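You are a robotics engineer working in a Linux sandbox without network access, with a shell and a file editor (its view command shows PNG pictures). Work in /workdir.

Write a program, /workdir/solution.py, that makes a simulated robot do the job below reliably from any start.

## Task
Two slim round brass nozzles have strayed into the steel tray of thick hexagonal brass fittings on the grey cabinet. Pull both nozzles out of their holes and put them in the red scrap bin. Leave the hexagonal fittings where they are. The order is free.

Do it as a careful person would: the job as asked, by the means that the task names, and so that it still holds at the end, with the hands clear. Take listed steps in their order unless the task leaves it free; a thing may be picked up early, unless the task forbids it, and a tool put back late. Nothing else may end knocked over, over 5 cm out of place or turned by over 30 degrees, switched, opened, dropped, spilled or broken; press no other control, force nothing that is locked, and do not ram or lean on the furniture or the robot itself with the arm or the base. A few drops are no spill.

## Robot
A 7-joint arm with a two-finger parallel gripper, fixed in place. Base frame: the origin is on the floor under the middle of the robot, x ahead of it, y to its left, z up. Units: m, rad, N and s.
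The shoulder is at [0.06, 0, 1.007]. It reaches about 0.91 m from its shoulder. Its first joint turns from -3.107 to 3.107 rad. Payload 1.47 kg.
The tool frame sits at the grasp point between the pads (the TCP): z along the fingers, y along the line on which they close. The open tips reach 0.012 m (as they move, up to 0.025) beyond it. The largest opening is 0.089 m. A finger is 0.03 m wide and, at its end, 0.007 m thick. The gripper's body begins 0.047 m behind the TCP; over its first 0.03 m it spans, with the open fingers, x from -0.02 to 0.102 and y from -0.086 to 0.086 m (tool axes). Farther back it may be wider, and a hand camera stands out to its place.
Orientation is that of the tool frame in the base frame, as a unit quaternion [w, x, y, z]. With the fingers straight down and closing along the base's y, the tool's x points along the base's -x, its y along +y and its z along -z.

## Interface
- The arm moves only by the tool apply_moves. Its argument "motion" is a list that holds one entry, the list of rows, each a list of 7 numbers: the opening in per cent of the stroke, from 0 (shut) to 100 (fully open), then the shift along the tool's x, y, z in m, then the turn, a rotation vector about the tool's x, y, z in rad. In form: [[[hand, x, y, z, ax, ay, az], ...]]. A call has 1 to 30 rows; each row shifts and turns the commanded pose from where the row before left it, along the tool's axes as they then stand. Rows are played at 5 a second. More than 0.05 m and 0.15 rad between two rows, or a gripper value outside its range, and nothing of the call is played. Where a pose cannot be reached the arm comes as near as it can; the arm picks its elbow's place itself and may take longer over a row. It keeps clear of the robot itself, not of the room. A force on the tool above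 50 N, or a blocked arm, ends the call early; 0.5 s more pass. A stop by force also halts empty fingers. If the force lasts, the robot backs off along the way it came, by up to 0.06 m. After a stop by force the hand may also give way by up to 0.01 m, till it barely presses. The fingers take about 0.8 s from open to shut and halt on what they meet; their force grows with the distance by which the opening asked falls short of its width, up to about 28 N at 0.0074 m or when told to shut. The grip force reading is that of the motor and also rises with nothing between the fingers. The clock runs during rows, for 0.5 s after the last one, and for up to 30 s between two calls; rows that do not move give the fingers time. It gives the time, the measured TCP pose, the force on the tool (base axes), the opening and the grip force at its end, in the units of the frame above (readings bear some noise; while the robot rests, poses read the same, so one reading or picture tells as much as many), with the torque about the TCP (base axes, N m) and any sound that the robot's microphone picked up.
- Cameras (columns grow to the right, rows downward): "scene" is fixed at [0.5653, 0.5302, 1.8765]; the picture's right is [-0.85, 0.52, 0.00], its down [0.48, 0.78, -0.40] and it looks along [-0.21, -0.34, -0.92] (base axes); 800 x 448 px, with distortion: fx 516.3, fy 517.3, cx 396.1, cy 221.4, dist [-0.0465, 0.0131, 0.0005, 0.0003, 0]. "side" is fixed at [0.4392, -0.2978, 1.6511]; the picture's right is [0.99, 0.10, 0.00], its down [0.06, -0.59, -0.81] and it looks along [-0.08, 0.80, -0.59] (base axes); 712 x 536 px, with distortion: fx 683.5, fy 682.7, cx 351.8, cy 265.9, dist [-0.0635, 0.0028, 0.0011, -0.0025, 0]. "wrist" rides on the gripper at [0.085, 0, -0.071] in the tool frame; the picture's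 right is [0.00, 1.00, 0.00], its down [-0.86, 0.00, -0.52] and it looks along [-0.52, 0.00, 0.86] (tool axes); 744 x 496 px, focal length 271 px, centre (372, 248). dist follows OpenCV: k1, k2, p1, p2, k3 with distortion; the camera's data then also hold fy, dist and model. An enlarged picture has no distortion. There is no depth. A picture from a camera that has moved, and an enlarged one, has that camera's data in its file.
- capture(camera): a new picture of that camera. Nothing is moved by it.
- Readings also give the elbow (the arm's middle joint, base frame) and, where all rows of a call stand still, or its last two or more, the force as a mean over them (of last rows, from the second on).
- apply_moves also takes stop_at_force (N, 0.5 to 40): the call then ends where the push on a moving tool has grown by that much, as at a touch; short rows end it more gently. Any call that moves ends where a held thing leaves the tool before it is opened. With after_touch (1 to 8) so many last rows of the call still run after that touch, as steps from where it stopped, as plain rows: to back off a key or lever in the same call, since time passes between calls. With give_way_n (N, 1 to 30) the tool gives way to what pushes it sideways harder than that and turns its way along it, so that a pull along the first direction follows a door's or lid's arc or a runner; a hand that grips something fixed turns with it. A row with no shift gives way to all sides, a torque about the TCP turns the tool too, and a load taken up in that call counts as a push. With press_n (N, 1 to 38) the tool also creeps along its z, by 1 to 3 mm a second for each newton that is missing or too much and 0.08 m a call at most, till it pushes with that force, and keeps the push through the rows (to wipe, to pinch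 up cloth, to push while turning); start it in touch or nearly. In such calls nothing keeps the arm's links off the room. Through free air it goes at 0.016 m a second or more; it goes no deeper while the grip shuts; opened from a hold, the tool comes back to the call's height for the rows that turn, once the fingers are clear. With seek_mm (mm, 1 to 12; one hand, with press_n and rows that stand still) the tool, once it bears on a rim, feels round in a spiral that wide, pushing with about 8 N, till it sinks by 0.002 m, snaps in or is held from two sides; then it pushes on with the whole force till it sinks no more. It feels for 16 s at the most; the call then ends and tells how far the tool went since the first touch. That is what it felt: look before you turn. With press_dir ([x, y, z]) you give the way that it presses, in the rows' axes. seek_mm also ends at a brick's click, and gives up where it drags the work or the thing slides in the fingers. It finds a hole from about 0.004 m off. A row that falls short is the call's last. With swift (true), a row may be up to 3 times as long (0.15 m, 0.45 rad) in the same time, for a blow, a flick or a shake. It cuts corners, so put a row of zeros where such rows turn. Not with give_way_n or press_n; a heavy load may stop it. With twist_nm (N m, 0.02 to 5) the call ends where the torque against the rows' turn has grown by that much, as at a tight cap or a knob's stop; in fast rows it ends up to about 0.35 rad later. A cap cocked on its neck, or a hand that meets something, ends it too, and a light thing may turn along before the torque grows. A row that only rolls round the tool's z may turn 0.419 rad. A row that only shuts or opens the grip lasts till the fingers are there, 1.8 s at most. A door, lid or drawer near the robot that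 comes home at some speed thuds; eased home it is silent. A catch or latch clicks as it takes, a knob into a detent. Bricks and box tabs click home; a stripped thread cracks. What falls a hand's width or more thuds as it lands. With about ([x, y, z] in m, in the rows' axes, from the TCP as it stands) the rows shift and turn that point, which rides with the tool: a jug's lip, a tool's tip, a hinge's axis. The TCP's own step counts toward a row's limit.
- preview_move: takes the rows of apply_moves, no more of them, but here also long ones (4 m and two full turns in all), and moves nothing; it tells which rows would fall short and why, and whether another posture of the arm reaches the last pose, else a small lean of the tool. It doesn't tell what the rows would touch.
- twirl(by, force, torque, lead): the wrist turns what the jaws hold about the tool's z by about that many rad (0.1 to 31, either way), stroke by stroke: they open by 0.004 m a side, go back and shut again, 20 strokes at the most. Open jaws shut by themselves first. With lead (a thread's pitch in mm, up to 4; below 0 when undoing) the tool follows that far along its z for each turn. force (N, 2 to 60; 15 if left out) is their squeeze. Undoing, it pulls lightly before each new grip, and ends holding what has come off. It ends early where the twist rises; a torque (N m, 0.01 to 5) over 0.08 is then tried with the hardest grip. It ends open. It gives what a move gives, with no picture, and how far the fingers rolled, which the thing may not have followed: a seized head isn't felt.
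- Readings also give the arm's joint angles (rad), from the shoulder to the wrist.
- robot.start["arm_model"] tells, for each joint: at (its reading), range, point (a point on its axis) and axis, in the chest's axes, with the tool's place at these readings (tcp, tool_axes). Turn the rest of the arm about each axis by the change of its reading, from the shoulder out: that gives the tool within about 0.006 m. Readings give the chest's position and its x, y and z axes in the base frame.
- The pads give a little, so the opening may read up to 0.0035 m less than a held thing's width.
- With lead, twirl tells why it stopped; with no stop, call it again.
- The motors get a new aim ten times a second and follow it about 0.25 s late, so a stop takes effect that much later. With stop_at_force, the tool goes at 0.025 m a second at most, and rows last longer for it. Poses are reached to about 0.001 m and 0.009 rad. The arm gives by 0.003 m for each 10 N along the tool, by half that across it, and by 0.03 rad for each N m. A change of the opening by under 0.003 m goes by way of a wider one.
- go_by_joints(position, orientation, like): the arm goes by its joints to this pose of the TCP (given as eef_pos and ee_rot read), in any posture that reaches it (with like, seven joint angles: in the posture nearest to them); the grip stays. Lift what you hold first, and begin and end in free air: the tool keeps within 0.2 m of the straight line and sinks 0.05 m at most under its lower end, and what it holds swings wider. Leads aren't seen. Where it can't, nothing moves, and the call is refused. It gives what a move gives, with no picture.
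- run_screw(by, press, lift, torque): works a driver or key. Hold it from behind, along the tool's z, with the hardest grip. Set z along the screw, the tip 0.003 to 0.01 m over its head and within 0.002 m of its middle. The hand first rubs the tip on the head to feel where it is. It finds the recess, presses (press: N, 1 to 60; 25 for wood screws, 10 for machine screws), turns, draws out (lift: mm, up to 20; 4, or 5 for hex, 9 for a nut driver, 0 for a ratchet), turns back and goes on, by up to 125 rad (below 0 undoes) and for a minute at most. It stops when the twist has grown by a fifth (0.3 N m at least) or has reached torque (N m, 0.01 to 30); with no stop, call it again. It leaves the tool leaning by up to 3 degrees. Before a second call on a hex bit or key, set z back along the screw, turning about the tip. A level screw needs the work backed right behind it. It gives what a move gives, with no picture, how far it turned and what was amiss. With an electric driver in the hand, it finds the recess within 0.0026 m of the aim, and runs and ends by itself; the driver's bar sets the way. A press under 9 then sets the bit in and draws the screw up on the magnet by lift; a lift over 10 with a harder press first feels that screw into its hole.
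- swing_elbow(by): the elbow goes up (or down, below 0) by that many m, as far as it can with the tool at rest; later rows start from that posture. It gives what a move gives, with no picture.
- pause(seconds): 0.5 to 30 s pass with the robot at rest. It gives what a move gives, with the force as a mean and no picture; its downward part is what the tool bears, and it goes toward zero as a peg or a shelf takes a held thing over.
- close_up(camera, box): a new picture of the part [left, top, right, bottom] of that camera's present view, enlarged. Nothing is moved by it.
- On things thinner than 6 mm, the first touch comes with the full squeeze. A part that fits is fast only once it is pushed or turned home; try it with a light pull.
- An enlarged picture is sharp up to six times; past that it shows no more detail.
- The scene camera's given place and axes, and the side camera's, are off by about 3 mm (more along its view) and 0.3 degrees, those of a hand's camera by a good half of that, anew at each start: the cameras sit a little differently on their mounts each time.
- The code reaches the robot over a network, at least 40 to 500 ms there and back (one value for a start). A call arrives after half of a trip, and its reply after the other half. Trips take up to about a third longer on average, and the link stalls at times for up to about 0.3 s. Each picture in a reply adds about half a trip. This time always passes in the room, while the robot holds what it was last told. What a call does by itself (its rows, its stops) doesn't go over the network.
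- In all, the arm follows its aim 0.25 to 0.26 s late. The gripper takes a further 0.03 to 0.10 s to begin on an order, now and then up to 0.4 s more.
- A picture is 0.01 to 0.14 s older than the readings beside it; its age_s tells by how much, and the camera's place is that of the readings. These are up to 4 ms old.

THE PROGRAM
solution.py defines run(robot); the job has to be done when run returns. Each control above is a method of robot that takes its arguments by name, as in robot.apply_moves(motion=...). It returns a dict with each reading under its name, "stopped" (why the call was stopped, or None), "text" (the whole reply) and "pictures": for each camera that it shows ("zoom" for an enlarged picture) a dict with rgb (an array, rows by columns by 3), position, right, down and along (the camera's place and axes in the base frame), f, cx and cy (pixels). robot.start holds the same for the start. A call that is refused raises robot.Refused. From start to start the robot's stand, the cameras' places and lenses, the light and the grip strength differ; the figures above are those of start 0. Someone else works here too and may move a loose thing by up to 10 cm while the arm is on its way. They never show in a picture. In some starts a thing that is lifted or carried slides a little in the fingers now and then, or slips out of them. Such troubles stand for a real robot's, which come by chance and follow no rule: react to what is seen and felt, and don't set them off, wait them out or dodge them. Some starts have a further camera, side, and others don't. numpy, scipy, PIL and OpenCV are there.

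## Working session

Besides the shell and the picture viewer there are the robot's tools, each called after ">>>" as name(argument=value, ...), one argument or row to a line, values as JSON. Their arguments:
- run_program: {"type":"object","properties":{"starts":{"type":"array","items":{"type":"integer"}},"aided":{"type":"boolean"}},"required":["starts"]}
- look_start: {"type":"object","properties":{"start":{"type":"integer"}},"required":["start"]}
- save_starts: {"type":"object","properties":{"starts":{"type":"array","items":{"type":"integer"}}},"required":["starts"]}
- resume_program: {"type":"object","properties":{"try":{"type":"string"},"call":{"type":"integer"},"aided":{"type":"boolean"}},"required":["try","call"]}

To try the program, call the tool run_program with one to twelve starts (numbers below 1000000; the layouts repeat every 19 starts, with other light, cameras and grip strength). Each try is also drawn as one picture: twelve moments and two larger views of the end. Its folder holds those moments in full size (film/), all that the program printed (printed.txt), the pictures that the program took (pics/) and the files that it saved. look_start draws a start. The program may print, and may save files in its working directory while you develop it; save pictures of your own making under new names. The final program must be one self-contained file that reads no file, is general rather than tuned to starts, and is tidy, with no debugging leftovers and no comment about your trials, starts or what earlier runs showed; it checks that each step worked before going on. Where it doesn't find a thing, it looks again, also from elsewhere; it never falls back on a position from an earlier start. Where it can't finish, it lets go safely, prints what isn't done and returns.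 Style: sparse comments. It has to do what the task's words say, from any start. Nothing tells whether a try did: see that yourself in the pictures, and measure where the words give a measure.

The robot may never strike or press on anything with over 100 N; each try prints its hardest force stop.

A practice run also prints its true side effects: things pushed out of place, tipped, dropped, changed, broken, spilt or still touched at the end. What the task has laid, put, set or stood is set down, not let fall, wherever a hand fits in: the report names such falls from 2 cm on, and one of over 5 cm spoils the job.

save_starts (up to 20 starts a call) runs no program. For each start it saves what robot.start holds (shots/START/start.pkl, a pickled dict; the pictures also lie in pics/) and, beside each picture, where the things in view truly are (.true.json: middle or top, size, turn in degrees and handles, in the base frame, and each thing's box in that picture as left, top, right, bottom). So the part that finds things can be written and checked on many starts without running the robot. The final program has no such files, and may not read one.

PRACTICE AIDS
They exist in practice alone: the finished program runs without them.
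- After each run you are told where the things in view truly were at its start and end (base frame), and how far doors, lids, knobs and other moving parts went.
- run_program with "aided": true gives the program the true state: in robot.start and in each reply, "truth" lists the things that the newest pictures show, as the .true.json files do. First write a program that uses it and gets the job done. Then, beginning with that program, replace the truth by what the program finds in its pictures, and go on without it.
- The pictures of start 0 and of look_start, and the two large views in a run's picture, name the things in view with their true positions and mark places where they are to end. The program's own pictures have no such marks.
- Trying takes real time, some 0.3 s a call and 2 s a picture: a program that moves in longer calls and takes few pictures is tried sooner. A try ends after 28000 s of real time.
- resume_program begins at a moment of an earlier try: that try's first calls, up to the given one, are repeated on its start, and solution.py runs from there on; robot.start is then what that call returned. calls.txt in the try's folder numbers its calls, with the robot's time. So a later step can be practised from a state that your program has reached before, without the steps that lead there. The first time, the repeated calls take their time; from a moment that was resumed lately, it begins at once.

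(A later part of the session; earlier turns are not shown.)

```bash
cd /workdir && sed -n '471,1000p' dev/main.py
```

```text
            for radius, _, top in FITTING_SHAPE:
                gaps = np.minimum(gaps, np.maximum(radial - radius, points[..., 2] - self.tray.origin[2] - top))
        for *centre, radius in self.rings:
            gaps = np.minimum(gaps, np.linalg.norm(points - centre, axis=-1) - radius)
        return gaps

    def reachable(self, position, rotation):
        """Whether the wrist is within reach, and it and the hand stay in the lane that leads to the tray."""
        x, y, _ = self.tray.local([*wrist_joints(position, rotation, self.shoulder), position + rotation.apply(CAMERA)]).T
        lane = TRAY_OUTSIDE[1] - 0.005 + np.array([0.3, 0.3, 2.0]) * (x + TRAY_OUTSIDE[0] + 0.06).clip(0)
        return in_reach(position, rotation, self.shoulder) and (abs(y) < lane).all()

    def path_gap(self, path, rotation, points, enough):
        """Least gap of tool-fixed points along a path; the search ends once it is below enough."""
        least, points = 0.02, rotation.apply(points)
        for start, end in zip(path, path[1:]):
            for position in np.linspace(start, end, int(np.linalg.norm(end - start) / 0.012) + 2)[:-1]:
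                low = points[points[:, 2] + position[2] < self.tray.origin[2] + BIN_HEIGHT + 0.01] + position
                least = min(least, self.gap(low).min(initial=1))
                if least < enough:
                    return least
        return least


@dataclass
class Grasp:
    merit: float
    position: np.ndarray
    rotation: Rot
    opening: float
    width: float
    path: list
    held: Nozzle = None


def grasp_attitudes(nozzle, heading):
    """Tool attitudes that close across the nozzle or along it, with how far each strays from the usual one."""
    usual = facing(heading, CAMERA_TILT).as_matrix()
    for tilt, azimuth in [(0, 0), *product(np.radians([11, 21, 31, 42]), np.radians(range(0, 360, 30)))]:
        z = facing(heading + azimuth, tilt).apply(UP)
        square = unit(np.cross(z, nozzle.axis + 1e-6 * usual[:, 0]))
        for y in Rot.from_rotvec(np.outer(np.radians(range(0, 360, 15)), z)).apply(square):
            x, skew = np.cross(y, z), abs(y @ nozzle.axis)
            if (skew < 0.27 or skew > 0.985) and x @ usual[:, 0] > -0.45:
                yield np.column_stack([x, y, z]), np.arccos(np.clip(x @ usual[:, 0], -1, 1)), np.linalg.norm(z - usual[:, 2])


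def grasp_options(nozzle, space, floor):
    """Grasps that seat the nozzle well on the pads and leave the fingers room, the best first."""
    options = []
    upright = abs(nozzle.axis[2]) > 0.7
    for axes, turn, lean in grasp_attitudes(nozzle, space.tray.yaw):
        rotation, axis = Rot.from_matrix(axes), nozzle.axis @ axes
        if not space.reachable(nozzle.centre, rotation):
            continue
        endwise = abs(axis[1]) > 0.9
        skew = np.sqrt(1 - axis[1] ** 2) if endwise else abs(axis[1])
        seats = [(0.0, 0.025)] if endwise else [HEAD, COLLAR, FOOT]
        for (seat, half), slack in product(seats, (0.012, 0.007, 0.004)):
            opening, tip = 2 * (half + slack), tip_depth(2 * half)
            spots = np.array([(x, 0, tip - depth) for x in np.linspace(-0.01, 0.01, 5)
                              for depth in (0.003, 0.005, 0.007, 0.011, 0.016)])
            rings = spots[:, None] + np.outer(RING_AT - seat, axis)
            inside = np.minimum(FINGER_WIDTH / 2 - abs(rings[..., 0]), np.minimum(tip - rings[..., 2], rings[..., 2] + PAD_LENGTH - tip))
            margin = np.minimum(FINGER_WIDTH / 2 - abs(spots[:, 0]), tip - spots[:, 2])
            room = np.full(len(spots), slack - 0.015 * skew)
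            if not endwise:
                margin[((inside > -0.002) & (RING_RADIUS > half + 0.001)).any(1)] = 0
            positions = nozzle.centre + seat * nozzle.axis - spots @ axes.T
            corners = np.array(list(product((-FINGER_WIDTH / 2, FINGER_WIDTH / 2), (-1, 1), [tip])))
            corners[:, 1] *= opening / 2 + FINGER_THICKNESS
            height = positions[:, 2] + (corners @ axes[2]).min() - floor
            merit = (ramp(margin, 0, 0.007) + 0.25 * ramp(margin, 0.007, 0.015) + 0.3 * ramp(height, 0.001, 0.003)
                     - 1.2 * skew - 0.15 * turn - 0.3 * lean - 0.5 * abs(axes[2, 1]) - 1.0 * endwise
                     - (0 if upright else 14 * abs(seat + 0.005)))
            for k in np.flatnonzero((margin > 0.002) & (height > 0.001)):
                options.append((merit[k], room[k], positions[k], rotation, opening, 2 * half))
    return sorted(options, key=lambda option: -option[0] - room_merit(option[1]))


def room_merit(gap):
    return 1.2 * ramp(gap, 0.0, 0.004) + 0.4 * ramp(gap, 0.004, 0.009)


def plan_grasps(nozzle, space, floor, failed):
    """Grasps with a clear, reachable way in and out, the best first."""
    out = nozzle.axis * np.sign(nozzle.axis[2]) if nozzle.centre[2] - 0.025 * abs(nozzle.axis[2]) < floor - 0.002 else UP
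    top = space.tray.origin[2] + TRAVEL_HEIGHT
    backward = unit(UP + 0.6 * unit((space.shoulder - nozzle.centre) * [1, 1, 0]))
    shapes, grasps = {}, []
    for merit, room, position, rotation, opening, width in grasp_options(nozzle, space, floor):
        if len(grasps) >= 6 and merit + room_merit(room) <= grasps[5].merit:
            break
        merit -= 0.5 * sum(np.linalg.norm(position - old.position) < 0.015 and (rotation.inv() * old.rotation).magnitude() < 0.3
                           for old in failed)
        if opening not in shapes:
            shapes[opening] = hand_points(opening)
        points = shapes[opening]
        least = space.gap(position + rotation.apply(points[points[:, 2] > 0.005])).min()
        if least < 0.001 or len(grasps) >= 6 and merit + room_merit(min(least, room)) <= grasps[5].merit:
            continue
        lifted, ways = position + 0.025 * out, []
        for way in (UP, backward, -rotation.apply(UP)):
            path = [position, lifted, lifted + way * (top - lifted[2]) / way[2]]
            if all(space.reachable(point, rotation) for point in path):
                ways.append((min(room, space.path_gap(path, rotation, points, 0.001)), path))
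                if ways[-1][0] >= min(least, room, 0.009):
                    break
        gap, path = max(ways, key=lambda way: way[0], default=(0, None))
        if gap >= 0.001:
            grasps.append(Grasp(merit + room_merit(gap), position, rotation, opening, width, path))
            grasps.sort(key=lambda grasp: -grasp.merit)
    return grasps


def plan_set_down(held, opening, space, spots, rotations, floor):
    """The roomiest of some places and attitudes for setting the held nozzle (tool axes) down, or None."""
    load = np.vstack(held.solids(0.001)[::2])
    points = np.vstack([hand_points(opening), load])
    best, top = None, space.tray.origin[2] + TRAVEL_HEIGHT
    for rotation, spot in product(rotations, spots):
        position = spot - rotation.apply(held.centre)
        position[2] = floor - rotation.apply(points)[:, 2].min()
        path = [position, np.r_[position[:2], top]]
        if all(space.reachable(point, rotation) for point in path):
            gap = min(space.path_gap(path, rotation, points, 0.002), 0.008)
            if gap > (best[0] + 0.001 if best else 0.002):
                best = gap, position, rotation
    return best and best[1:]


class Setback(Exception):
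    """A step went wrong in a way that a fresh look and another attempt may mend."""


class Arm:
    def __init__(self, robot):
        self.robot, self.state, self.opening = robot, robot.start, STROKE
        self.gains, self.mount = None, np.zeros(3)

    @property
    def position(self):
        return np.array(self.state["eef_pos"])

    @property
    def rotation(self):
        return Rot.from_quat(np.roll(self.state["ee_rot"], -1))

    def rows(self, start, rotation, goal, goal_rotation, step):
        turn = (rotation.inv() * goal_rotation).as_rotvec()
        count = int(max(1, np.ceil(np.linalg.norm(goal - start) / step), np.ceil(np.linalg.norm(turn) / 0.13)))
        return [[100 * self.opening / STROKE, *(rotation * Rot.from_rotvec(turn * k / count)).inv().apply(
            (goal - start) / count).tolist(), *(turn / count).tolist()] for k in range(count)]

    def move(self, goal, rotation=None, step=0.03, tolerance=0.004, touch=None):
        """Go straight to a pose. With touch (N), end at a contact; returns whether there was one."""
        rotation = self.rotation if rotation is None else rotation
        for _ in range(5):
            rows = self.rows(self.position, self.rotation, goal, rotation, step)
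            self.state = self.robot.apply_moves(motion=[rows[:30]], **({"stop_at_force": touch} if touch else {}))
            if self.state["stopped"] and "left the tool" not in self.state["stopped"]:
                if touch:
                    return True
                raise Setback("the arm was stopped: " + self.state["stopped"])
            if np.linalg.norm(goal - self.position) < tolerance and (self.rotation.inv() * rotation).magnitude() < 0.03:
                return False
        if np.linalg.norm(goal - self.position) > 0.01:
            raise Setback("the arm fell short of its goal")
        return False

    def can_follow(self, path, rotation):
        rows, position, attitude = [], self.position, self.rotation
        for point in path:
            rows.append([100 * self.opening / STROKE, *attitude.inv().apply(point - position).tolist(),
                         *(attitude.inv() * rotation).as_rotvec().tolist()])
            position, attitude = point, rotation
        return "fall short" not in self.robot.preview_move(motion=[rows])["text"]

    def grip(self, opening):
        self.opening = opening
        self.state = self.robot.apply_moves(motion=[[[100 * opening / STROKE, 0, 0, 0, 0, 0, 0]] * 2])

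    def holding(self):
        return self.opening == 0 and self.state["width"] > 0.008

    def view(self, spot=None):
        """A picture from the hand, enlarged round a spot if one is given."""
        if spot is None:
            picture = self.robot.capture(camera="wrist")["pictures"]["wrist"]
        else:
            x, y, z = self.rotation.inv().apply(spot - self.position) - CAMERA
            depth = z * np.cos(CAMERA_TILT) - x * np.sin(CAMERA_TILT)
            down = -x * np.cos(CAMERA_TILT) - z * np.sin(CAMERA_TILT)
            lens = self.robot.start["pictures"]["wrist"]
            size = np.array(lens["rgb"].shape[1::-1])
            half = size * min(0.5, 0.07 / depth * lens["f"] / size[1])
            middle = np.clip(np.array([y, down]) / depth * lens["f"] + size / 2, half, size - half)
            box = np.r_[middle - half, middle + half].round().astype(int).tolist()
            picture = self.robot.close_up(camera="wrist", box=box)["pictures"]["zoom"]
        view = View(picture, self.gains)
        self.gains, view.tool = view.gains, (self.position, self.rotation)
        view.eye += self.rotation.apply(self.mount)
        fingers = [self.position + self.rotation.apply(list(product(*np.reshape(box, (3, 2)))))
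                   for box in hand_boxes(self.state["width"])[:6]]
        view.hand = cv2.dilate(view.cover(fingers), np.ones((5, 5)))
        return view

    def calibrate(self, views):
        """Correct the hand camera's place from pictures taken with the fingers wide open."""
        error = mount_error(views)
        self.mount += error
        for view in views:
            view.eye += view.tool[1].apply(error)


class Job:
    def __init__(self, robot):
        self.robot, self.arm = robot, Arm(robot)
        self.shoulder = np.array(robot.start["chest position"]) + [0.06, 0, 0]
        self.bin = self.tray = self.gate = self.load = None
        self.occupied = np.ones(len(HOLES), bool)
        self.views, self.nozzles, self.tried, self.failed, self.way_out = [], [], [], [], []

    @property
    def fittings(self):
        return self.tray.world(HOLES[self.occupied])

    @property
    def usual(self):
        return facing((self.tray or self.bin).yaw, CAMERA_TILT)

    def workspace(self, without):
        others = [nozzle for nozzle in self.nozzles if nozzle is not without]
        return Workspace(self.tray, self.bin, self.fittings, others, self.shoulder)

    def spot_bin(self):
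        """Find the bin with the fixed cameras, before the arm moves."""
        pictures = self.robot.start["pictures"]
        for _ in range(3):
            fixed = [name for name in ("scene", "side") if name in pictures]
            for names in [fixed] + [[name] for name in pictures]:
                self.bin = find_bin([View(pictures[name]) for name in names], self.shoulder[2], 0.02)
                if self.bin:
                    if self.bin.local(self.shoulder)[0] > 0:
                        self.bin = Frame(*self.bin.origin, self.bin.yaw + np.pi)
                    return
            pictures = {name: self.robot.capture(camera=name)["pictures"][name] for name in pictures}
        raise Setback("the red bin is not to be seen")

    def enter(self):
        """Get in line with the bin without advancing, since the cell's wall stands beside the way in."""
        x, y, z = self.bin.local(self.arm.position)
        if abs(y) > 0.19 and x < -0.25:
            self.arm.move(self.bin.world([min(x, -0.37), y, z]))
            self.arm.move(self.bin.world([-0.37, np.sign(y) * 0.19, z]))
        self.arm.move(self.bin.world([max(x, -0.31), 0, z]))
        self.arm.move(self.arm.position, facing(self.bin.yaw, 0))
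        self.gate = self.bin.world([-0.31, 0, z]), self.arm.rotation

    def look_from(self, spot, height=LOOK_HEIGHT, zoom=None):
        """A picture with the camera over a spot, or as far toward it as the arm reaches with ease."""
        rotation = self.usual
        position = spot - rotation.apply(CAMERA)
        position[2] = self.bin.origin[2] + height
        while not in_reach(position, rotation, self.shoulder) and np.linalg.norm((position - self.shoulder)[:2]) > 0.3:
            position -= 0.01 * unit((position - self.shoulder) * [1, 1, 0])
        self.arm.move(position, rotation)
        return self.arm.view(zoom)

    def measure(self, views):
        self.arm.calibrate(views)
        self.bin = find_bin(views, self.bin.origin[2], 0.006) or self.bin
        tray = find_tray(views, self.bin)
        self.tray = tray or self.tray
        return tray

    def survey(self, shift):
        """Look from over the bin and from beside it, and find the bin, the tray, the fittings and the nozzles."""
        self.arm.grip(STROKE)
        views = [self.look_from(self.bin.world(np.add([0.02, 0, 0], shift)))]
        if not self.tray and not self.measure(views):
            raise Setback("the tray is not to be seen")
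        side = 0.135 * np.sign(self.bin.local(self.tray.origin)[1])
        views += [self.look_from(self.bin.world(np.add([x, side, 0], shift))) for x in (0.07, -0.05)]
        self.measure(views)
        self.occupied &= ~holes_without_fitting(views, self.tray, self.bin)
        self.views, self.nozzles = views, find_nozzles(views, self.tray, self.bin, self.fittings)

    def inspect(self, nozzle):
        """Sharpen a nozzle's pose with enlarged pictures from nearby."""
        views = list(self.views)
        upright = nozzle.axis[2] > 0.96
        for offset in [(0.03, 0, 0)] if upright else [(-0.04, 0, 0), (0.06, 0, 0)]:
            spot = self.tray.local(nozzle.centre) + offset
            spot[1] = np.clip(spot[1], 0.03 - TRAY_INSIDE[1], TRAY_INSIDE[1] - 0.03)
            views.append(self.look_from(self.tray.world(spot), TRAVEL_HEIGHT, nozzle.centre))
        others = fitting_solids(self.fittings, 0.001)
        others += [solid for other in self.nozzles if other is not nozzle for solid in other.solids(0.001)]
        better = judge_nozzle(views, nozzle.centre, others, self.tray, self.bin)
        if not better:
            raise Setback("the nozzle is not where it was seen")
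        nozzle.centre, nozzle.axis = better.centre, better.axis
        if abs(nozzle.axis[2]) > 0.98:
            nozzle.axis = UP * np.sign(nozzle.axis[2])

    def choose_grasp(self, nozzle):
        floor = self.tray.origin[2] + BIN_FLOOR * in_bin(nozzle.centre, self.bin)
        for grasp in plan_grasps(nozzle, self.workspace(nozzle), floor, self.failed):
            if self.arm.can_follow(grasp.path[::-1], grasp.rotation):
                return grasp
            self.failed.append(grasp)
        raise Setback("there is no clear way to grip the nozzle")

    def pick(self, nozzle):
        """Grip a nozzle and lift it to the travel height."""
        arm = self.arm
        self.inspect(nozzle)
        grasp = self.choose_grasp(nozzle)
        seat, lifted, top = grasp.path
        hover = lifted + 0.035 * unit(top - lifted)
        arm.opening = grasp.opening
        arm.move(top, grasp.rotation)
        self.way_out = [top]
        arm.move(hover, grasp.rotation, tolerance=0.002)
        self.confirm(nozzle)
        self.failed.append(grasp)
        blocked = arm.move(lifted, grasp.rotation, step=0.005, tolerance=0.0015, touch=5)
        if not blocked:
            self.way_out = [lifted, top]
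            blocked = arm.move(seat, grasp.rotation, step=0.003, tolerance=0.0012, touch=4)
        if blocked:
            if np.linalg.norm(arm.position - seat) > 0.004:
                raise Setback("the fingers met something on the way to the nozzle")
            arm.move(arm.position + 0.0015 * UP, grasp.rotation)
        arm.grip(0)
        if not 0.009 < arm.state["width"] < max(grasp.width + 0.004, 0.026):
            arm.grip(grasp.opening)
            raise Setback("the fingers did not close on the nozzle")
        grasp.held = Nozzle(arm.rotation.inv().apply(nozzle.centre - arm.position), arm.rotation.inv().apply(nozzle.axis))
        if arm.move(lifted, grasp.rotation, step=0.006, touch=25):
            arm.grip(grasp.opening)
            raise Setback("the nozzle is caught")
        self.failed.pop()
        self.load, self.way_out = (nozzle, grasp), [top]
        self.withdraw()

    def confirm(self, nozzle):
        """Check from close by that the nozzle is still where the grasp expects it."""
        view = self.arm.view(nozzle.centre)
        brass, shown = agreement(nozzle, [view], [view.unhidden([], nozzle.centre, self.bin)], self.tray.origin[2])
        if shown[0] > 0.3 and brass[0] < 0.25 * shown[0]:
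            raise Setback("the nozzle has moved")

    def check_hold(self):
        if not self.arm.holding():
            raise Setback("the nozzle slipped out of the fingers")

    def put_in_bin(self, nozzle, grasp):
        view = self.look_from(self.bin.world([0.04, 0, 0]), TRAVEL_HEIGHT)
        self.check_hold()
        before, self.bin = self.bin, find_bin([view], self.bin.origin[2], 0.0) or self.bin
        inside = [other for other in self.nozzles if in_bin(other.centre, before)]
        for other in inside:
            other.centre = self.bin.world(before.local(other.centre))
        spots = self.bin.world([[x, 0, 0] for x in (0.03, 0.045, 0.015, -0.015, -0.03, 0.0, 0.06, -0.045)])
        rotations = [facing(self.bin.yaw, CAMERA_TILT * share) for share in (1, 0.7, 0.4)]
        self.set_down(nozzle, grasp, spots, rotations, self.bin.origin[2] + BIN_FLOOR)

    def put_on_tray(self, nozzle, grasp):
        """Set the held nozzle down on the roomiest part of the plate."""
        free = self.tray.world(HOLES)
        space = self.workspace(nozzle)
        around = np.array([[x, y, 0.02] for x, y in product(np.linspace(-0.03, 0.03, 5), repeat=2)])
        room = space.gap(free[:, None] + around).mean(1) - 0.01 * np.linalg.norm(free - nozzle.centre, axis=1)
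        spots = [spot for spot in free[np.argsort(-room)] if not in_bin(spot, self.bin)][:6]
        self.set_down(nozzle, grasp, spots, [grasp.rotation, self.usual], self.tray.origin[2])

    def set_down(self, nozzle, grasp, spots, rotations, floor):
        """Lower the held nozzle till it touches, let go and rise."""
        arm, opening = self.arm, grasp.width + 0.012
        plan = plan_set_down(grasp.held, opening, self.workspace(nozzle), spots, rotations, floor)
        if not plan:
            raise Setback("there is no clear place to set the nozzle down")
        position, rotation = plan
        top = np.r_[position[:2], self.tray.origin[2] + TRAVEL_HEIGHT]
        arm.move(top, rotation, tolerance=0.002)
        self.check_hold()
        self.way_out = [top]
        arm.move(position + 0.055 * UP, rotation, tolerance=0.002)
        self.check_hold()
        touched = (arm.move(position + 0.015 * UP, rotation, step=0.005, touch=3)
                   or arm.move(position - 0.012 * UP, rotation, step=0.002, touch=3))
        if touched and arm.holding() and arm.position[2] > position[2] + 0.025:
            raise Setback("something is in the way of setting the nozzle down")
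        arm.grip(opening)
        self.withdraw()

    def withdraw(self):
        while self.way_out:
            self.arm.move(self.way_out.pop(0))

    def strays(self):
        """Nozzles outside the bin: those that have given less trouble first, and standing before lying."""
        def trouble(nozzle):
            return sum(np.linalg.norm(nozzle.centre - spot) < 0.02 for spot in self.tried), -round(nozzle.axis[2])

        return sorted((nozzle for nozzle in self.nozzles if not in_bin(nozzle.centre, self.bin)), key=trouble)

    def binned(self):
        return sum(in_bin(nozzle.centre, self.bin) for nozzle in self.nozzles)

    def clear_tray(self):
        """Look, and carry a nozzle over, until a look shows both in the bin."""
        fruitless = 0
        for _ in range(MAX_ROUNDS):
            try:
                if not self.arm.holding():
                    fruitless += 1
                    self.survey(LOOK_SHIFTS[fruitless - 1])
                    if self.binned() == WANTED:
                        return
                    if not self.strays():
                        raise Setback("a nozzle is not to be seen")
                    fruitless = 0
                    nozzle = self.strays()[0]
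                    self.tried.append(nozzle.centre)
                    self.pick(nozzle)
                self.check_hold()
                nozzle, grasp = self.load
                # Held by its ends, a nozzle keeps the hand too wide for the bin: lay it out for a grip across.
                (self.put_on_tray if grasp.width > 0.03 else self.put_in_bin)(nozzle, grasp)
            except Setback as setback:
                print("Setback:", setback)
                self.withdraw()
                if fruitless == len(LOOK_SHIFTS):
                    return

    def leave(self):
        self.withdraw()
        if self.arm.holding():
            self.put_on_tray(*self.load)
        if self.gate:
            self.arm.opening = STROKE
            self.arm.move(*self.gate)


def run(robot):
    job = Job(robot)
    try:
        job.spot_bin()
        job.enter()
        job.clear_tray()
    except (Setback, robot.Refused) as trouble:
        print("Giving up:", trouble)
    try:
        job.leave()
    except (Setback, robot.Refused) as trouble:
        print("The arm could not be brought clear:", trouble)
    if job.binned() == WANTED:
        print("Both nozzles are in the scrap bin.")
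    else:
        print(f"Not done: {job.binned()} of {WANTED} nozzles were last seen in the scrap bin.")
```

```bash
cd /workdir && cat dev/wrap.py dev/build.sh dev/ed.py dev/logs.py; ls runs; ls runs/011_start13
```

```text
# ---- development wrapper ----
import pickle as _pickle, time as _time, traceback as _tb
_run = run
_OPT = __OPT__


class _Spy:
    def __init__(self, robot):
        self._r, self.start, self.Refused = robot, robot.start, robot.Refused
        self.log, self.out = [('start', robot.start)], open('out.txt', 'w')
        self.last, self.truth, self.n = robot.start, robot.start.get('truth'), 0

    def say(self, *a):
        print(*a, file=self.out, flush=True)

    def __getattr__(self, name):
        def call(**kw):
            r = getattr(self._r, name)(**kw)
            self.n += 1
            if name == 'apply_moves':
                self.last = r
                self.say(self.n, 'move', len(kw['motion'][0]), kw.get('stop_at_force', ''), 't', r['time'], self.uv(r['eef_pos']), 'F', r['force'], 'w', r['width'], (r['stopped'] or '')[:50], 'SHORT' if 'out of reach' in r['text'] else '')
            elif name == 'preview_move':
                self.say(self.n, 'preview', r['text'][:200])
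            else:
                self.truth = r.get('truth')
                self.log.append((name, {**self.last, **r}))
                self.say(self.n, name, len(self.log) - 1)
            return r
        return call

    def uv(self, p):
        s = np.sqrt(.5)
        p = np.array(p) - getattr(self, 'O', np.zeros(3))
        return np.round([s * (p[0] + p[1]), s * (p[1] - p[0]), p[2]], 4).tolist()


def run(robot):
    spy = _Spy(robot)
    def ax(a): return np.round([(a[0] + a[1]) * .7071, (a[1] - a[0]) * .7071, a[2]], 2).tolist()
    def tell(job, tag):
        spy.say('  ', tag, 'bin', spy.uv(job.bin.origin), round(np.degrees(job.bin.yaw), 1), 'tray', spy.uv(job.tray.origin), round(np.degrees(job.tray.yaw), 1), 'occ', job.occupied.sum())
        for n in job.nozzles: spy.say('     seen', spy.uv(n.centre), ax(n.axis), round(n.fit, 2))
        for t in spy.truth or []:
            if 'noz' in t['name']: spy.say('     true', spy.uv(t['centre']), t['tilt'])
    def hook(name, after):
        f = getattr(Job, name)
        def g(self, *a):
            t = _time.time(); r = f(self, *a); after(self, r, *a); spy.say('   (%s %.1fs)' % (name, _time.time() - t)); return r
        setattr(Job, name, g)
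    def origin(job, r):
        b = job.bin.origin
        stands = np.array([[.382, .387], [.382, .458], [.418, .422], [.489, .422], [.418, .351], [.454, .387], [.4535, .458], [.418, .422]])
        A = b[:2] - np.array([.054 + .171, .054 - .171]) * .7071
        T = [t['centre'] for t in spy.truth or [] if 'noz' in t['name']]
        if len(T) == 2: A = np.array(min(T, key=lambda c: c[0]))[:2]
        spy.O = np.r_[A, 0]
    hook('spot_bin', origin)
    hook('survey', lambda j, r, *a: tell(j, 'SURVEY'))
    hook('inspect', lambda j, r, *a: tell(j, 'INSPECT'))
    hook('choose_grasp', lambda j, g, *a: spy.say('   GRASP', round(g.merit, 2), spy.uv(g.position), 'x', ax(g.rotation.as_matrix()[:, 0]), 'z', ax(g.rotation.as_matrix()[:, 2]), 'open', round(g.opening, 3), g.width, 'top', spy.uv(g.path[-1])))
    if _OPT.get('drop'):
        rng = np.random.default_rng(int(1e6 * abs(robot.start['eef_pos'][0] + robot.start['force'][0]) + 1e3 * robot.start['pictures']['scene']['f']) + _OPT.get('seed', 0))
        put, left = Job.put_in_bin, [_OPT['drop']]
        def dropping(self, nozzle, grasp):
            if left[0] > 0:
                left[0] -= 1
                u, v, z = [rng.uniform(*_OPT.get(k, d)) for k, d in (('u', (-.02, .12)), ('v', (-.04, .01)), ('z', (1.06, 1.13)))]
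                p = self.tray.world([u - .1665, v + .111, 0]); p[2] = 1.166
                self.arm.move(p, self.usual); self.way_out = [p.copy()]; p[2] = z; self.arm.move(p)
                spy.say('   DROP', spy.uv(p)); self.arm.grip(.04)
                raise Setback('test drop')
            return put(self, nozzle, grasp)
        Job.put_in_bin = dropping
    init = Setback.__init__
    def noisy(self, *a): spy.say('   SETBACK', *a); init(self, *a)
    Setback.__init__ = noisy
    try:
        _run(spy)
    except Exception:
        spy.say(_tb.format_exc()); print('CRASH', _tb.format_exc()[-300:])
    _pickle.dump(spy.log, open('log.pkl', 'wb'))
#!/bin/bash
# build.sh [opts-dict] -> dev build; build.sh final -> plain
cd /workdir/dev
if [ "$1" = final ]; then cp main.py ../solution.py; else python - "$1" <<'P'
import sys
open('../solution.py','w').write(open('main.py').read()+open('wrap.py').read().replace('__OPT__',sys.argv[1] or '{}'))
P
fi
class Ed:
    def __init__(s,p='/workdir/dev/main.py'): s.p=p; s.s=open(p).read()
    def rep(s,a,b):
        assert s.s.count(a)==1,(s.s.count(a),a); s.s=s.s.replace(a,b)
    def between(s,a,b,new):
        i=s.s.index(a); j=s.s.index(b,i); s.s=s.s[:i]+new+s.s[j:]
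    def save(s): open(s.p,'w').write(s.s)
import pickle,glob,numpy as np,cv2
def L(name): return pickle.load(open(f'/workdir/runs/{name}/log.pkl','rb'))
def names(): return sorted(p.split('/')[-2] for p in glob.glob('/workdir/runs/00[567]*/log.pkl'))
def pic(r):
    P=r['pictures']
    return P.get('zoom') or P.get('wrist') or P.get('scene')
def save(path,rgb): cv2.imwrite(path,np.ascontiguousarray(rgb[...,::-1]))
002_start4
003_start12
003_start16
003_start3
003_start4
004_start4
005_start0
005_start1
005_start12
005_start13
005_start16
005_start17
005_start18
005_start2
005_start3
005_start5
005_start6
005_start7
006_start13
006_start20
006_start21
006_start22
006_start23
006_start24
006_start25
006_start26
006_start27
006_start28
006_start29
006_start30
007_start31
007_start32
007_start33
007_start34
007_start35
007_start36
007_start37
007_start38
007_start39
007_start40
007_start41
007_start42
010_start0
010_start42
010_start61
011_start13
011_start22
011_start24
011_start29
011_start37
011_start38
calls.txt
film
film.png
log.pkl
out.txt
pics
printed.txt
solution.py
```

```bash
cd /workdir && cat runs/011_start13/out.txt | cut -c1-190; cat runs/011_start13/printed.txt
```

```text
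   (spot_bin 7.1s)
1 move 1  t 4.0 [-0.3268, 0.091, 1.2818] F [-0.5, -0.4, -0.1] w 0.0887  
2 move 3  t 5.1 [-0.313, 0.0186, 1.2816] F [0.0, -1.0, 0.0] w 0.0887  
3 move 7  t 7.2 [-0.2566, -0.1715, 1.2833] F [0.9, -0.3, -0.8] w 0.0887  
4 move 19  t 11.6 [-0.2559, -0.1702, 1.2823] F [-0.2, 0.1, 0.4] w 0.0887  
5 move 2  t 12.6 [-0.256, -0.1703, 1.2823] F [0.0, 0.3, -0.2] w 0.0887  
6 move 11  t 16.2 [0.0379, -0.1748, 1.1982] F [0.4, -0.2, 0.8] w 0.0887  
7 capture 1
8 move 5  t 20.9 [0.0853, -0.0385, 1.2008] F [0.7, -0.7, 0.1] w 0.0887  
9 capture 2
10 move 5  t 23.6 [-0.0337, -0.0373, 1.2025] F [-0.9, 0.1, 0.3] w 0.0887  
11 capture 3
   SURVEY bin [0.0523, -0.1722, 0.9653] 45.1 tray [0.1668, -0.1091, 0.9653] 45.1 occ 42
     seen [0.0005, 0.0004, 0.9787] [-0.02, 0.01, 1.0] 0.89
     seen [0.1108, 0.0002, 0.9783] [0.0, -0.0, 1.0] 0.81
     true [0.111, 0.0007, 0.979] 0
     true [0.0, 0.0, 0.979] 0
   (survey 31.4s)
12 move 2  t 31.6 [-0.0066, 0.0001, 1.1653] F [0.6, 0.5, 0.8] w 0.0887  
13 close_up 4
   INSPECT bin [0.0523, -0.1722, 0.9653] 45.1 tray [0.1668, -0.1091, 0.9653] 45.1 occ 42
     seen [0.0002, 0.0009, 0.9784] [0.0, 0.0, 1.0] 0.89
     seen [0.1108, 0.0002, 0.9783] [0.0, -0.0, 1.0] 0.81
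     true [0.111, 0.0007, 0.979] 0
     true [0.0, 0.0, 0.979] 0
   (inspect 6.2s)
14 preview every row is in reach
   GRASP 2.99 [-0.0044, 0.0009, 1.0041] x [0.86, 0.0, 0.52] z [0.52, 0.0, -0.86] open 0.03 0.016 top [-0.0044, 0.0009, 1.1653]
   (choose_grasp 3.2s)
15 move 1  t 36.3 [-0.004, 0.0006, 1.1657] F [-0.4, -0.9, 0.8] w 0.0297  
16 move 4  t 37.7 [-0.004, 0.0017, 1.0639] F [-0.5, -0.2, 0.6] w 0.0297  
17 close_up 5
18 move 7 5 t 39.8 [-0.0051, 0.0004, 1.0282] F [0.4, 0.3, -0.1] w 0.0297  
19 move 9 4 t 42.2 [-0.0049, -0.0005, 1.0053] F [0.0, -0.4, 1.4] w 0.0297  
20 move 1 4 t 43.0 [-0.0045, 0.0008, 1.0041] F [0.1, 0.8, 0.1] w 0.0297  
21 move 2  t 44.3 [-0.0047, 0.001, 1.0068] F [-1.0, -1.3, 3.1] w 0.0155  
22 move 4 25 t 45.8 [-0.0041, 0.001, 1.0263] F [-0.5, -0.2, -0.6] w 0.0155  
23 move 5  t 47.7 [-0.0045, -0.0004, 1.1647] F [0.7, 0.0, -0.4] w 0.0 stopped in row 5: the held thing left the tool; th 
   SETBACK the nozzle slipped out of the fingers
24 move 2  t 49.4 [-0.0046, -0.0002, 1.1647] F [0.1, 0.2, 0.5] w 0.0889  
25 move 7  t 51.6 [0.0359, -0.1723, 1.2002] F [0.1, -0.1, -0.6] w 0.0889  
26 capture 6
27 move 5  t 53.5 [0.0852, -0.0373, 1.2] F [1.2, 0.4, -0.1] w 0.0889  
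28 capture 7
29 move 4  t 55.2 [-0.0349, -0.0367, 1.201] F [-0.2, 0.3, 0.4] w 0.0889  
30 capture 8
   SURVEY bin [0.0529, -0.1722, 0.9646] 45.1 tray [0.1667, -0.109, 0.9646] 45.1 occ 42
     seen [-0.0344, -0.0212, 0.9744] [-0.83, 0.54, -0.15] 0.9
     seen [0.1107, 0.0004, 0.9778] [0.01, -0.01, 1.0] 0.81
     true [0.111, 0.0007, 0.979] 0
     true [-0.0339, -0.0212, 0.977] 97
   (survey 17.1s)
31 move 5  t 65.3 [0.1041, 0.0001, 1.166] F [0.5, 0.4, -0.4] w 0.0889  
32 close_up 9
   INSPECT bin [0.0529, -0.1722, 0.9646] 45.1 tray [0.1667, -0.109, 0.9646] 45.1 occ 42
     seen [-0.0344, -0.0212, 0.9744] [-0.83, 0.54, -0.15] 0.9
     seen [0.111, 0.0005, 0.9777] [0.0, 0.0, 1.0] 0.81
     true [0.111, 0.0007, 0.979] 0
     true [-0.0339, -0.0212, 0.977] 97
   (inspect 9.6s)
33 preview every row is in reach
   GRASP 3.02 [0.1063, 0.0004, 1.0034] x [0.86, 0.0, 0.52] z [0.52, 0.0, -0.86] open 0.04 0.016 top [0.1063, 0.0004, 1.1646]
   (choose_grasp 4.3s)
34 move 1  t 70.2 [0.1071, 0.0001, 1.1628] F [-0.3, 0.3, 0.1] w 0.0397  
35 move 4  t 71.5 [0.1065, 0.0004, 1.0624] F [-0.2, -0.1, 0.9] w 0.0397  
36 close_up 10
37 move 7 5 t 73.7 [0.106, 0.0009, 1.0292] F [-0.4, 1.1, -0.1] w 0.0397  
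38 move 9 4 t 76.1 [0.107, -0.0005, 1.0032] F [0.4, -0.4, -0.8] w 0.0397  
39 move 2  t 77.9 [0.1066, -0.0005, 1.007] F [-1.7, -0.4, 3.1] w 0.0156  
40 move 4 25 t 79.3 [0.1071, 0.0006, 1.0254] F [-0.3, 0.5, -0.8] w 0.0145  
41 move 5  t 80.4 [0.1065, 0.0013, 1.0648] F [-0.7, 0.6, -0.3] w 0.0 stopped in row 3: the held thing left the tool; th 
42 move 4  t 81.9 [0.1052, 0.0003, 1.1659] F [-0.4, -0.4, 1.1] w 0.0  
   SETBACK the nozzle slipped out of the fingers
43 move 2  t 83.7 [0.1051, 0.0002, 1.1659] F [-0.3, 0.4, 0.7] w 0.0889  
44 move 7  t 85.9 [0.0373, -0.1729, 1.1994] F [0.0, -0.7, 0.0] w 0.0889  
45 capture 11
46 move 5  t 87.6 [0.0866, -0.038, 1.1993] F [-0.3, 0.5, -1.1] w 0.0889  
47 capture 12
48 move 5  t 89.5 [-0.0344, -0.0366, 1.2002] F [-0.1, -0.2, 1.4] w 0.0889  
49 capture 13
   SURVEY bin [0.0524, -0.1718, 0.9651] 45.2 tray [0.1669, -0.1086, 0.9651] 45.2 occ 42
     seen [0.0804, 0.0079, 0.9751] [-0.99, 0.04, -0.14] 0.91
     seen [-0.0343, -0.0211, 0.9748] [-0.83, 0.53, -0.14] 0.9
     true [0.0813, 0.0078, 0.977] 97
     true [-0.0339, -0.0212, 0.977] 97
   (survey 14.9s)
50 move 3  t 97.4 [0.0044, 0.0076, 1.1632] F [1.0, 0.3, 0.2] w 0.0889  
51 close_up 14
52 move 4  t 99.1 [0.1046, 0.0081, 1.1659] F [0.1, -0.7, 0.2] w 0.0889  
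53 close_up 15
   INSPECT bin [0.0524, -0.1718, 0.9651] 45.2 tray [0.1669, -0.1086, 0.9651] 45.2 occ 42
     seen [0.0806, 0.0075, 0.9754] [-0.99, 0.03, -0.11] 0.91
     seen [-0.0343, -0.0211, 0.9748] [-0.83, 0.53, -0.14] 0.9
     true [0.0813, 0.0078, 0.977] 97
     true [-0.0339, -0.0212, 0.977] 97
   (inspect 9.2s)
54 preview every row is in reach
   GRASP 2.18 [0.0891, 0.0072, 0.9947] x [0.98, -0.03, 0.19] z [0.19, 0.0, -0.98] open 0.03 0.022 top [0.0018, 0.0069, 1.1651]
   (choose_grasp 3.0s)
55 move 4  t 104.6 [0.0021, 0.0078, 1.165] F [-0.2, -0.7, -0.5] w 0.0295  
56 move 5  t 106.3 [0.0696, 0.0048, 1.0496] F [-0.6, -0.5, 0.2] w 0.0295  
57 move 1  t 107.1 [0.071, 0.0079, 1.0494] F [0.1, 1.0, -0.5] w 0.0295  
58 close_up 16
59 move 7 5 t 109.2 [0.0889, 0.0069, 1.0194] F [0.1, 0.0, -0.2] w 0.0295  
60 move 9 4 t 111.6 [0.0891, 0.0075, 0.9959] F [-0.8, 0.1, -0.3] w 0.0295  
61 move 2  t 113.0 [0.089, 0.0074, 0.996] F [-0.3, -0.4, 0.1] w 0.0219  
62 move 4 25 t 114.5 [0.089, 0.0078, 1.0187] F [0.1, 0.5, -0.3] w 0.0002  
63 move 6  t 115.3 [0.089, 0.0076, 1.0246] F [0.1, 0.2, 2.2] w 0.0002 stopped in row 2: the held thing left the tool; th 
64 move 6  t 117.1 [0.0028, 0.0076, 1.1601] F [-0.7, 0.2, -1.6] w 0.0002  
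65 move 1  t 117.9 [0.0023, 0.0069, 1.1653] F [0.3, 0.9, 0.4] w 0.0002  
   SETBACK the nozzle slipped out of the fingers
66 move 2  t 119.7 [0.0023, 0.0069, 1.1655] F [-0.6, -0.1, -0.7] w 0.0887  
67 move 7  t 121.7 [0.0357, -0.1726, 1.1998] F [-1.0, 0.4, -0.3] w 0.0887  
68 capture 17
69 move 5  t 123.5 [0.0849, -0.0368, 1.2027] F [0.7, -0.5, -0.4] w 0.0887  
70 capture 18
71 move 4  t 125.2 [-0.0338, -0.0372, 1.1986] F [-0.1, -0.2, 0.3] w 0.0887  
72 capture 19
   SURVEY bin [0.0525, -0.1725, 0.965] 45.2 tray [0.167, -0.1093, 0.965] 45.2 occ 42
     seen [0.0816, 0.0143, 0.9746] [-0.99, 0.06, -0.13] 0.91
     seen [-0.0345, -0.0211, 0.9747] [-0.83, 0.54, -0.14] 0.9
     true [0.082, 0.0141, 0.977] 97
     true [-0.0339, -0.0212, 0.977] 97
   (survey 21.8s)
73 move 3  t 136.8 [-0.1104, -0.0214, 1.1647] F [-0.2, -0.8, -0.8] w 0.0887  
74 close_up 20
75 move 4  t 138.4 [-0.0112, -0.0211, 1.1665] F [-0.2, -0.4, 0.7] w 0.0887  
76 close_up 21
   INSPECT bin [0.0525, -0.1725, 0.965] 45.2 tray [0.167, -0.1093, 0.965] 45.2 occ 42
     seen [0.0816, 0.0143, 0.9746] [-0.99, 0.06, -0.13] 0.91
     seen [-0.0341, -0.0212, 0.9748] [-0.83, 0.55, -0.12] 0.9
     true [0.082, 0.0141, 0.977] 97
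     true [-0.0339, -0.0212, 0.977] 97
   (inspect 16.7s)
77 preview every row is in reach
   GRASP 2.09 [-0.0219, -0.0271, 0.9969] x [0.83, -0.54, 0.17] z [0.1, -0.16, -0.98] open 0.036 0.022 top [-0.0219, -0.0271, 1.165]
   (choose_grasp 7.5s)
78 move 6  t 146.4 [-0.0223, -0.0271, 1.1648] F [-0.3, 0.6, 0.1] w 0.0362  
79 move 4  t 147.9 [-0.0227, -0.0279, 1.0564] F [-0.8, -0.2, 0.4] w 0.0362  
80 close_up 22
81 move 7 5 t 150.1 [-0.0215, -0.0263, 1.0223] F [-0.2, -0.4, 0.1] w 0.0362  
82 move 9 4 t 152.5 [-0.0221, -0.0269, 0.9971] F [0.0, -0.9, -0.1] w 0.0362  
83 move 2  t 153.9 [-0.0221, -0.0271, 0.9971] F [-0.2, -0.8, 0.3] w 0.0218  
84 move 5 25 t 155.5 [-0.0221, -0.0268, 1.0213] F [-0.5, 0.6, -0.5] w 0.0  
85 move 5  t 156.2 [-0.0221, -0.0261, 1.0211] F [-0.9, 0.1, 0.2] w 0.0 stopped in row 1: the held thing left the tool; th 
86 move 5  t 157.8 [-0.0226, -0.0287, 1.1641] F [1.3, 0.6, -0.4] w 0.0  
   SETBACK the nozzle slipped out of the fingers
87 move 2  t 159.6 [-0.0224, -0.0284, 1.1648] F [-0.4, -0.1, 0.1] w 0.0887  
88 move 6  t 161.4 [0.0377, -0.1719, 1.2004] F [0.2, 0.7, -0.7] w 0.0887  
89 capture 23
90 move 5  t 163.1 [0.0855, -0.037, 1.2002] F [0.1, 0.5, 0.4] w 0.0887  
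91 capture 24
92 move 4  t 164.8 [-0.0338, -0.039, 1.2005] F [-0.4, 0.1, 0.5] w 0.0887  
93 capture 25
   SURVEY bin [0.053, -0.1727, 0.9642] 45.2 tray [0.1674, -0.1094, 0.9642] 45.2 occ 42
     seen [0.0819, 0.0146, 0.9738] [-0.99, 0.05, -0.11] 0.92
     seen [-0.0352, -0.0225, 0.9738] [-0.83, 0.54, -0.14] 0.9
     true [0.082, 0.0141, 0.977] 97
     true [-0.0346, -0.0233, 0.977] 97
   (survey 18.1s)
94 move 3  t 173.0 [0.0051, 0.0086, 1.1638] F [0.5, -0.7, 0.4] w 0.0887  
95 close_up 26
96 move 4  t 174.7 [0.1056, 0.0076, 1.1634] F [0.6, -0.5, -0.3] w 0.0887  
97 close_up 27
   INSPECT bin [0.053, -0.1727, 0.9642] 45.2 tray [0.1674, -0.1094, 0.9642] 45.2 occ 42
     seen [0.0822, 0.0144, 0.9739] [-0.99, 0.04, -0.09] 0.92
     seen [-0.0352, -0.0225, 0.9738] [-0.83, 0.54, -0.14] 0.9
     true [0.082, 0.0141, 0.977] 97
     true [-0.0346, -0.0233, 0.977] 97
   (inspect 12.1s)
98 preview every row is in reach
   GRASP 1.48 [0.1038, 0.0087, 0.9991] x [0.95, -0.09, 0.3] z [0.31, 0.18, -0.93] open 0.025 0.0166 top [0.0197, 0.0076, 1.1642]
   (choose_grasp 2.9s)
99 move 3  t 179.6 [0.0191, 0.0082, 1.1634] F [0.1, -0.2, 0.6] w 0.0245  
100 move 5  t 181.9 [0.0866, 0.0087, 1.0549] F [-0.8, 0.1, -0.3] w 0.0245  
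101 close_up 28
102 move 8 5 t 184.2 [0.104, 0.0087, 1.0229] F [0.0, -0.1, -1.6] w 0.0245  
103 move 8 4 t 186.4 [0.1039, 0.0084, 0.9998] F [0.0, 0.7, -1.5] w 0.0245  
104 move 2  t 187.6 [0.1039, 0.0084, 0.9995] F [0.2, 0.2, 0.3] w 0.0168  
105 move 5 25 t 189.2 [0.1037, 0.0091, 1.0238] F [0.4, 0.1, -0.4] w 0.0168  
106 move 6  t 191.1 [0.0182, 0.0067, 1.1643] F [1.0, -0.2, -0.6] w 0.0168  
107 move 7  t 193.2 [0.0568, -0.1722, 1.165] F [0.7, 0.2, -0.9] w 0.0168  
108 capture 29
109 move 2  t 195.8 [0.0981, -0.1722, 1.1638] F [0.2, 0.7, -0.4] w 0.0168  
110 move 4  t 197.4 [0.0976, -0.1727, 1.0691] F [0.8, 0.1, -0.9] w 0.0168  
111 move 9 3 t 199.8 [0.098, -0.1737, 1.0275] F [-0.2, 0.1, -0.4] w 0.0168  
112 move 13 3 t 202.3 [0.0981, -0.1725, 1.0129] F [0.7, 0.2, -0.6] w 0.0168 stopped in row 10: the force on the tool changed b 
113 move 2  t 203.5 [0.098, -0.1725, 1.0147] F [-0.2, -0.7, -0.7] w 0.0281  
114 move 5  t 205.8 [0.0989, -0.172, 1.1621] F [-0.1, -0.7, 0.9] w 0.0281  
115 move 2  t 208.4 [0.098, -0.1713, 1.1638] F [-0.6, -0.5, -1.1] w 0.0888  
116 move 3  t 209.7 [0.0368, -0.1732, 1.1999] F [-0.2, 0.9, -0.4] w 0.0888  
117 capture 30
118 move 5  t 211.5 [0.0864, -0.038, 1.1984] F [0.6, 0.3, 1.0] w 0.0888  
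119 capture 31
120 move 5  t 213.4 [-0.0333, -0.0381, 1.1993] F [-1.1, 0.4, 0.7] w 0.0888  
121 capture 32
   SURVEY bin [0.0525, -0.1723, 0.965] 45.1 tray [0.1669, -0.1091, 0.965] 45.1 occ 42
     seen [0.0807, -0.1716, 0.9787] [-0.99, -0.06, -0.14] 0.92
     seen [-0.0351, -0.0228, 0.9747] [-0.83, 0.54, -0.14] 0.9
     true [0.0813, -0.1718, 0.981] 97
     true [-0.0346, -0.0233, 0.977] 97
   (survey 19.6s)
122 move 3  t 221.8 [-0.1105, -0.0233, 1.1647] F [0.0, -0.3, -0.7] w 0.0888  
123 close_up 33
124 move 4  t 223.4 [-0.0123, -0.0212, 1.1662] F [-0.5, -0.5, -0.2] w 0.0888  
125 close_up 34
   INSPECT bin [0.0525, -0.1723, 0.965] 45.1 tray [0.1669, -0.1091, 0.965] 45.1 occ 42
     seen [0.0807, -0.1716, 0.9787] [-0.99, -0.06, -0.14] 0.92
     seen [-0.0347, -0.023, 0.9748] [-0.83, 0.54, -0.15] 0.9
     true [0.0813, -0.1718, 0.981] 97
     true [-0.0346, -0.0233, 0.977] 97
   (inspect 12.1s)
126 preview every row is in reach
   GRASP 2.04 [-0.0208, -0.0331, 0.9999] x [0.71, -0.48, 0.51] z [0.45, -0.26, -0.86] open 0.031 0.0166 top [-0.0208, -0.0331, 1.165]
   (choose_grasp 9.1s)
127 move 5  t 231.6 [-0.0202, -0.0342, 1.1644] F [-0.4, -0.1, -0.2] w 0.0309  
128 move 4  t 232.9 [-0.0211, -0.033, 1.0593] F [-0.7, -0.2, 0.3] w 0.0309  
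129 close_up 35
130 move 7 5 t 235.1 [-0.0209, -0.0331, 1.025] F [-0.1, -0.4, -0.2] w 0.0309  
131 move 9 4 t 237.5 [-0.0207, -0.0329, 1.0008] F [-0.1, -0.4, -0.7] w 0.0313  
132 move 2  t 238.9 [-0.0207, -0.033, 1.0004] F [0.3, 0.2, 0.5] w 0.0214  
133 move 5 25 t 240.5 [-0.0211, -0.032, 1.0251] F [-0.4, 0.3, -0.2] w 0.0214  
134 move 5  t 242.6 [-0.0221, -0.033, 1.1647] F [-0.1, 0.5, -0.1] w 0.0002 stopped in row 5: the held thing left the tool; th 
   SETBACK the nozzle slipped out of the fingers
135 move 2  t 244.4 [-0.0221, -0.033, 1.1648] F [1.0, 0.7, 0.0] w 0.0887  
136 move 6  t 246.3 [0.0361, -0.173, 1.1996] F [-0.6, 0.0, 0.4] w 0.0887  
137 capture 36
138 move 5  t 248.2 [0.0863, -0.0375, 1.2] F [-0.3, -1.0, 0.9] w 0.0887  
139 capture 37
140 move 5  t 249.9 [-0.0351, -0.0361, 1.199] F [-0.6, -0.2, -0.2] w 0.0887  
141 capture 38
   SURVEY bin [0.0528, -0.1723, 0.9646] 45.3 tray [0.1671, -0.109, 0.9646] 45.2 occ 42
     seen [0.081, -0.1718, 0.9783] [-0.99, -0.06, -0.14] 0.92
     seen [-0.0333, 0.0021, 0.975] [0.34, -0.94, 0.04] 0.89
     true [0.0813, -0.1718, 0.981] 97
     true [-0.0332, 0.0021, 0.976] 96
   (survey 23.6s)
142 move 4  t 263.3 [-0.1083, 0.0014, 1.1655] F [0.1, -0.4, 0.5] w 0.0887  
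143 close_up 39
144 move 4  t 265.6 [-0.0106, 0.0024, 1.1662] F [0.0, 0.2, 0.3] w 0.0887  
145 close_up 40
   INSPECT bin [0.0528, -0.1723, 0.9646] 45.3 tray [0.1671, -0.109, 0.9646] 45.2 occ 42
     seen [0.081, -0.1718, 0.9783] [-0.99, -0.06, -0.14] 0.92
     seen [-0.0336, 0.002, 0.9724] [0.33, -0.95, -0.0] 0.89
     true [0.0813, -0.1718, 0.981] 97
     true [-0.0332, 0.0021, 0.976] 96
   (inspect 15.0s)
146 preview every row is in reach
   GRASP 1.24 [-0.0267, -0.0207, 0.9959] x [-0.31, 0.93, -0.19] z [0.1, -0.16, -0.98] open 0.03 0.016 top [-0.0267, -0.0207, 1.1646]
   (choose_grasp 5.9s)
147 move 16  t 274.6 [-0.0251, -0.021, 1.1638] F [0.2, 0.1, -0.6] w 0.0306  
148 move 4  t 276.8 [-0.0269, -0.0201, 1.0553] F [-0.1, 0.2, 0.0] w 0.0306  
149 close_up 41
150 move 7 5 t 278.9 [-0.0267, -0.0217, 1.0208] F [-0.2, -0.1, 0.6] w 0.0306  
151 move 9 4 t 281.3 [-0.0271, -0.021, 0.9954] F [0.2, -0.2, 0.0] w 0.0306  
152 move 2  t 282.7 [-0.0271, -0.021, 0.9954] F [0.0, 0.0, -0.1] w 0.0152  
153 move 5 25 t 284.3 [-0.0264, -0.0206, 1.0212] F [0.1, -0.6, -1.0] w 0.0152  
154 move 5  t 286.0 [-0.0267, -0.0202, 1.1648] F [-0.3, -1.1, -0.5] w 0.0152  
155 move 16  t 290.0 [0.057, -0.1731, 1.1638] F [0.1, 0.4, -0.9] w 0.0152  
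156 capture 42
157 move 3  t 293.3 [-0.0093, -0.171, 1.1647] F [-0.1, -0.3, -1.0] w 0.0152  
158 move 4  t 294.8 [-0.0082, -0.1711, 1.0518] F [-0.3, 0.3, -1.2] w 0.0152  
159 move 8 3 t 297.0 [-0.0077, -0.1725, 1.0121] F [-0.4, -0.2, -0.2] w 0.0152  
160 move 14 3 t 299.5 [-0.0083, -0.1733, 0.9976] F [-0.6, 0.8, 0.0] w 0.0152 stopped in row 9: the force on the tool changed by 
161 move 2  t 300.7 [-0.0083, -0.1733, 0.9975] F [0.4, 0.6, 0.4] w 0.0282  
162 move 6  t 302.6 [-0.0086, -0.1711, 1.1651] F [-0.1, -0.5, -0.5] w 0.0282  
163 move 2  t 304.2 [-0.0087, -0.1712, 1.1649] F [0.0, 0.0, 0.7] w 0.0885  
164 move 3  t 305.4 [0.0368, -0.1729, 1.2002] F [0.7, -0.4, -0.4] w 0.0885  
165 capture 43
166 move 5  t 307.1 [0.0857, -0.0385, 1.1991] F [0.1, -0.1, 1.3] w 0.0885  
167 capture 44
168 move 4  t 308.9 [-0.0344, -0.0371, 1.1996] F [0.3, -0.6, 0.6] w 0.0885  
169 capture 45
   SURVEY bin [0.053, -0.1722, 0.9642] 45.1 tray [0.1659, -0.1091, 0.9642] 45.1 occ 42
     seen [0.0806, -0.1718, 0.9779] [-0.99, -0.07, -0.14] 0.92
     seen [0.0249, -0.1818, 0.9787] [-0.98, 0.17, 0.01] 0.89
     true [0.0813, -0.1718, 0.981] 97
     true [0.0247, -0.1817, 0.981] 90
   (survey 16.9s)
170 move 10  t 320.2 [-0.2534, -0.1725, 1.282] F [-0.2, 0.2, -0.4] w 0.0885  
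Setback: the nozzle slipped out of the fingers
Setback: the nozzle slipped out of the fingers
Setback: the nozzle slipped out of the fingers
Setback: the nozzle slipped out of the fingers
Setback: the nozzle slipped out of the fingers
Both nozzles are in the scrap bin.
```

```bash
cd /workdir && dev/build.sh "{'drop':2,'seed':1}"
```

```text
(no output)
```

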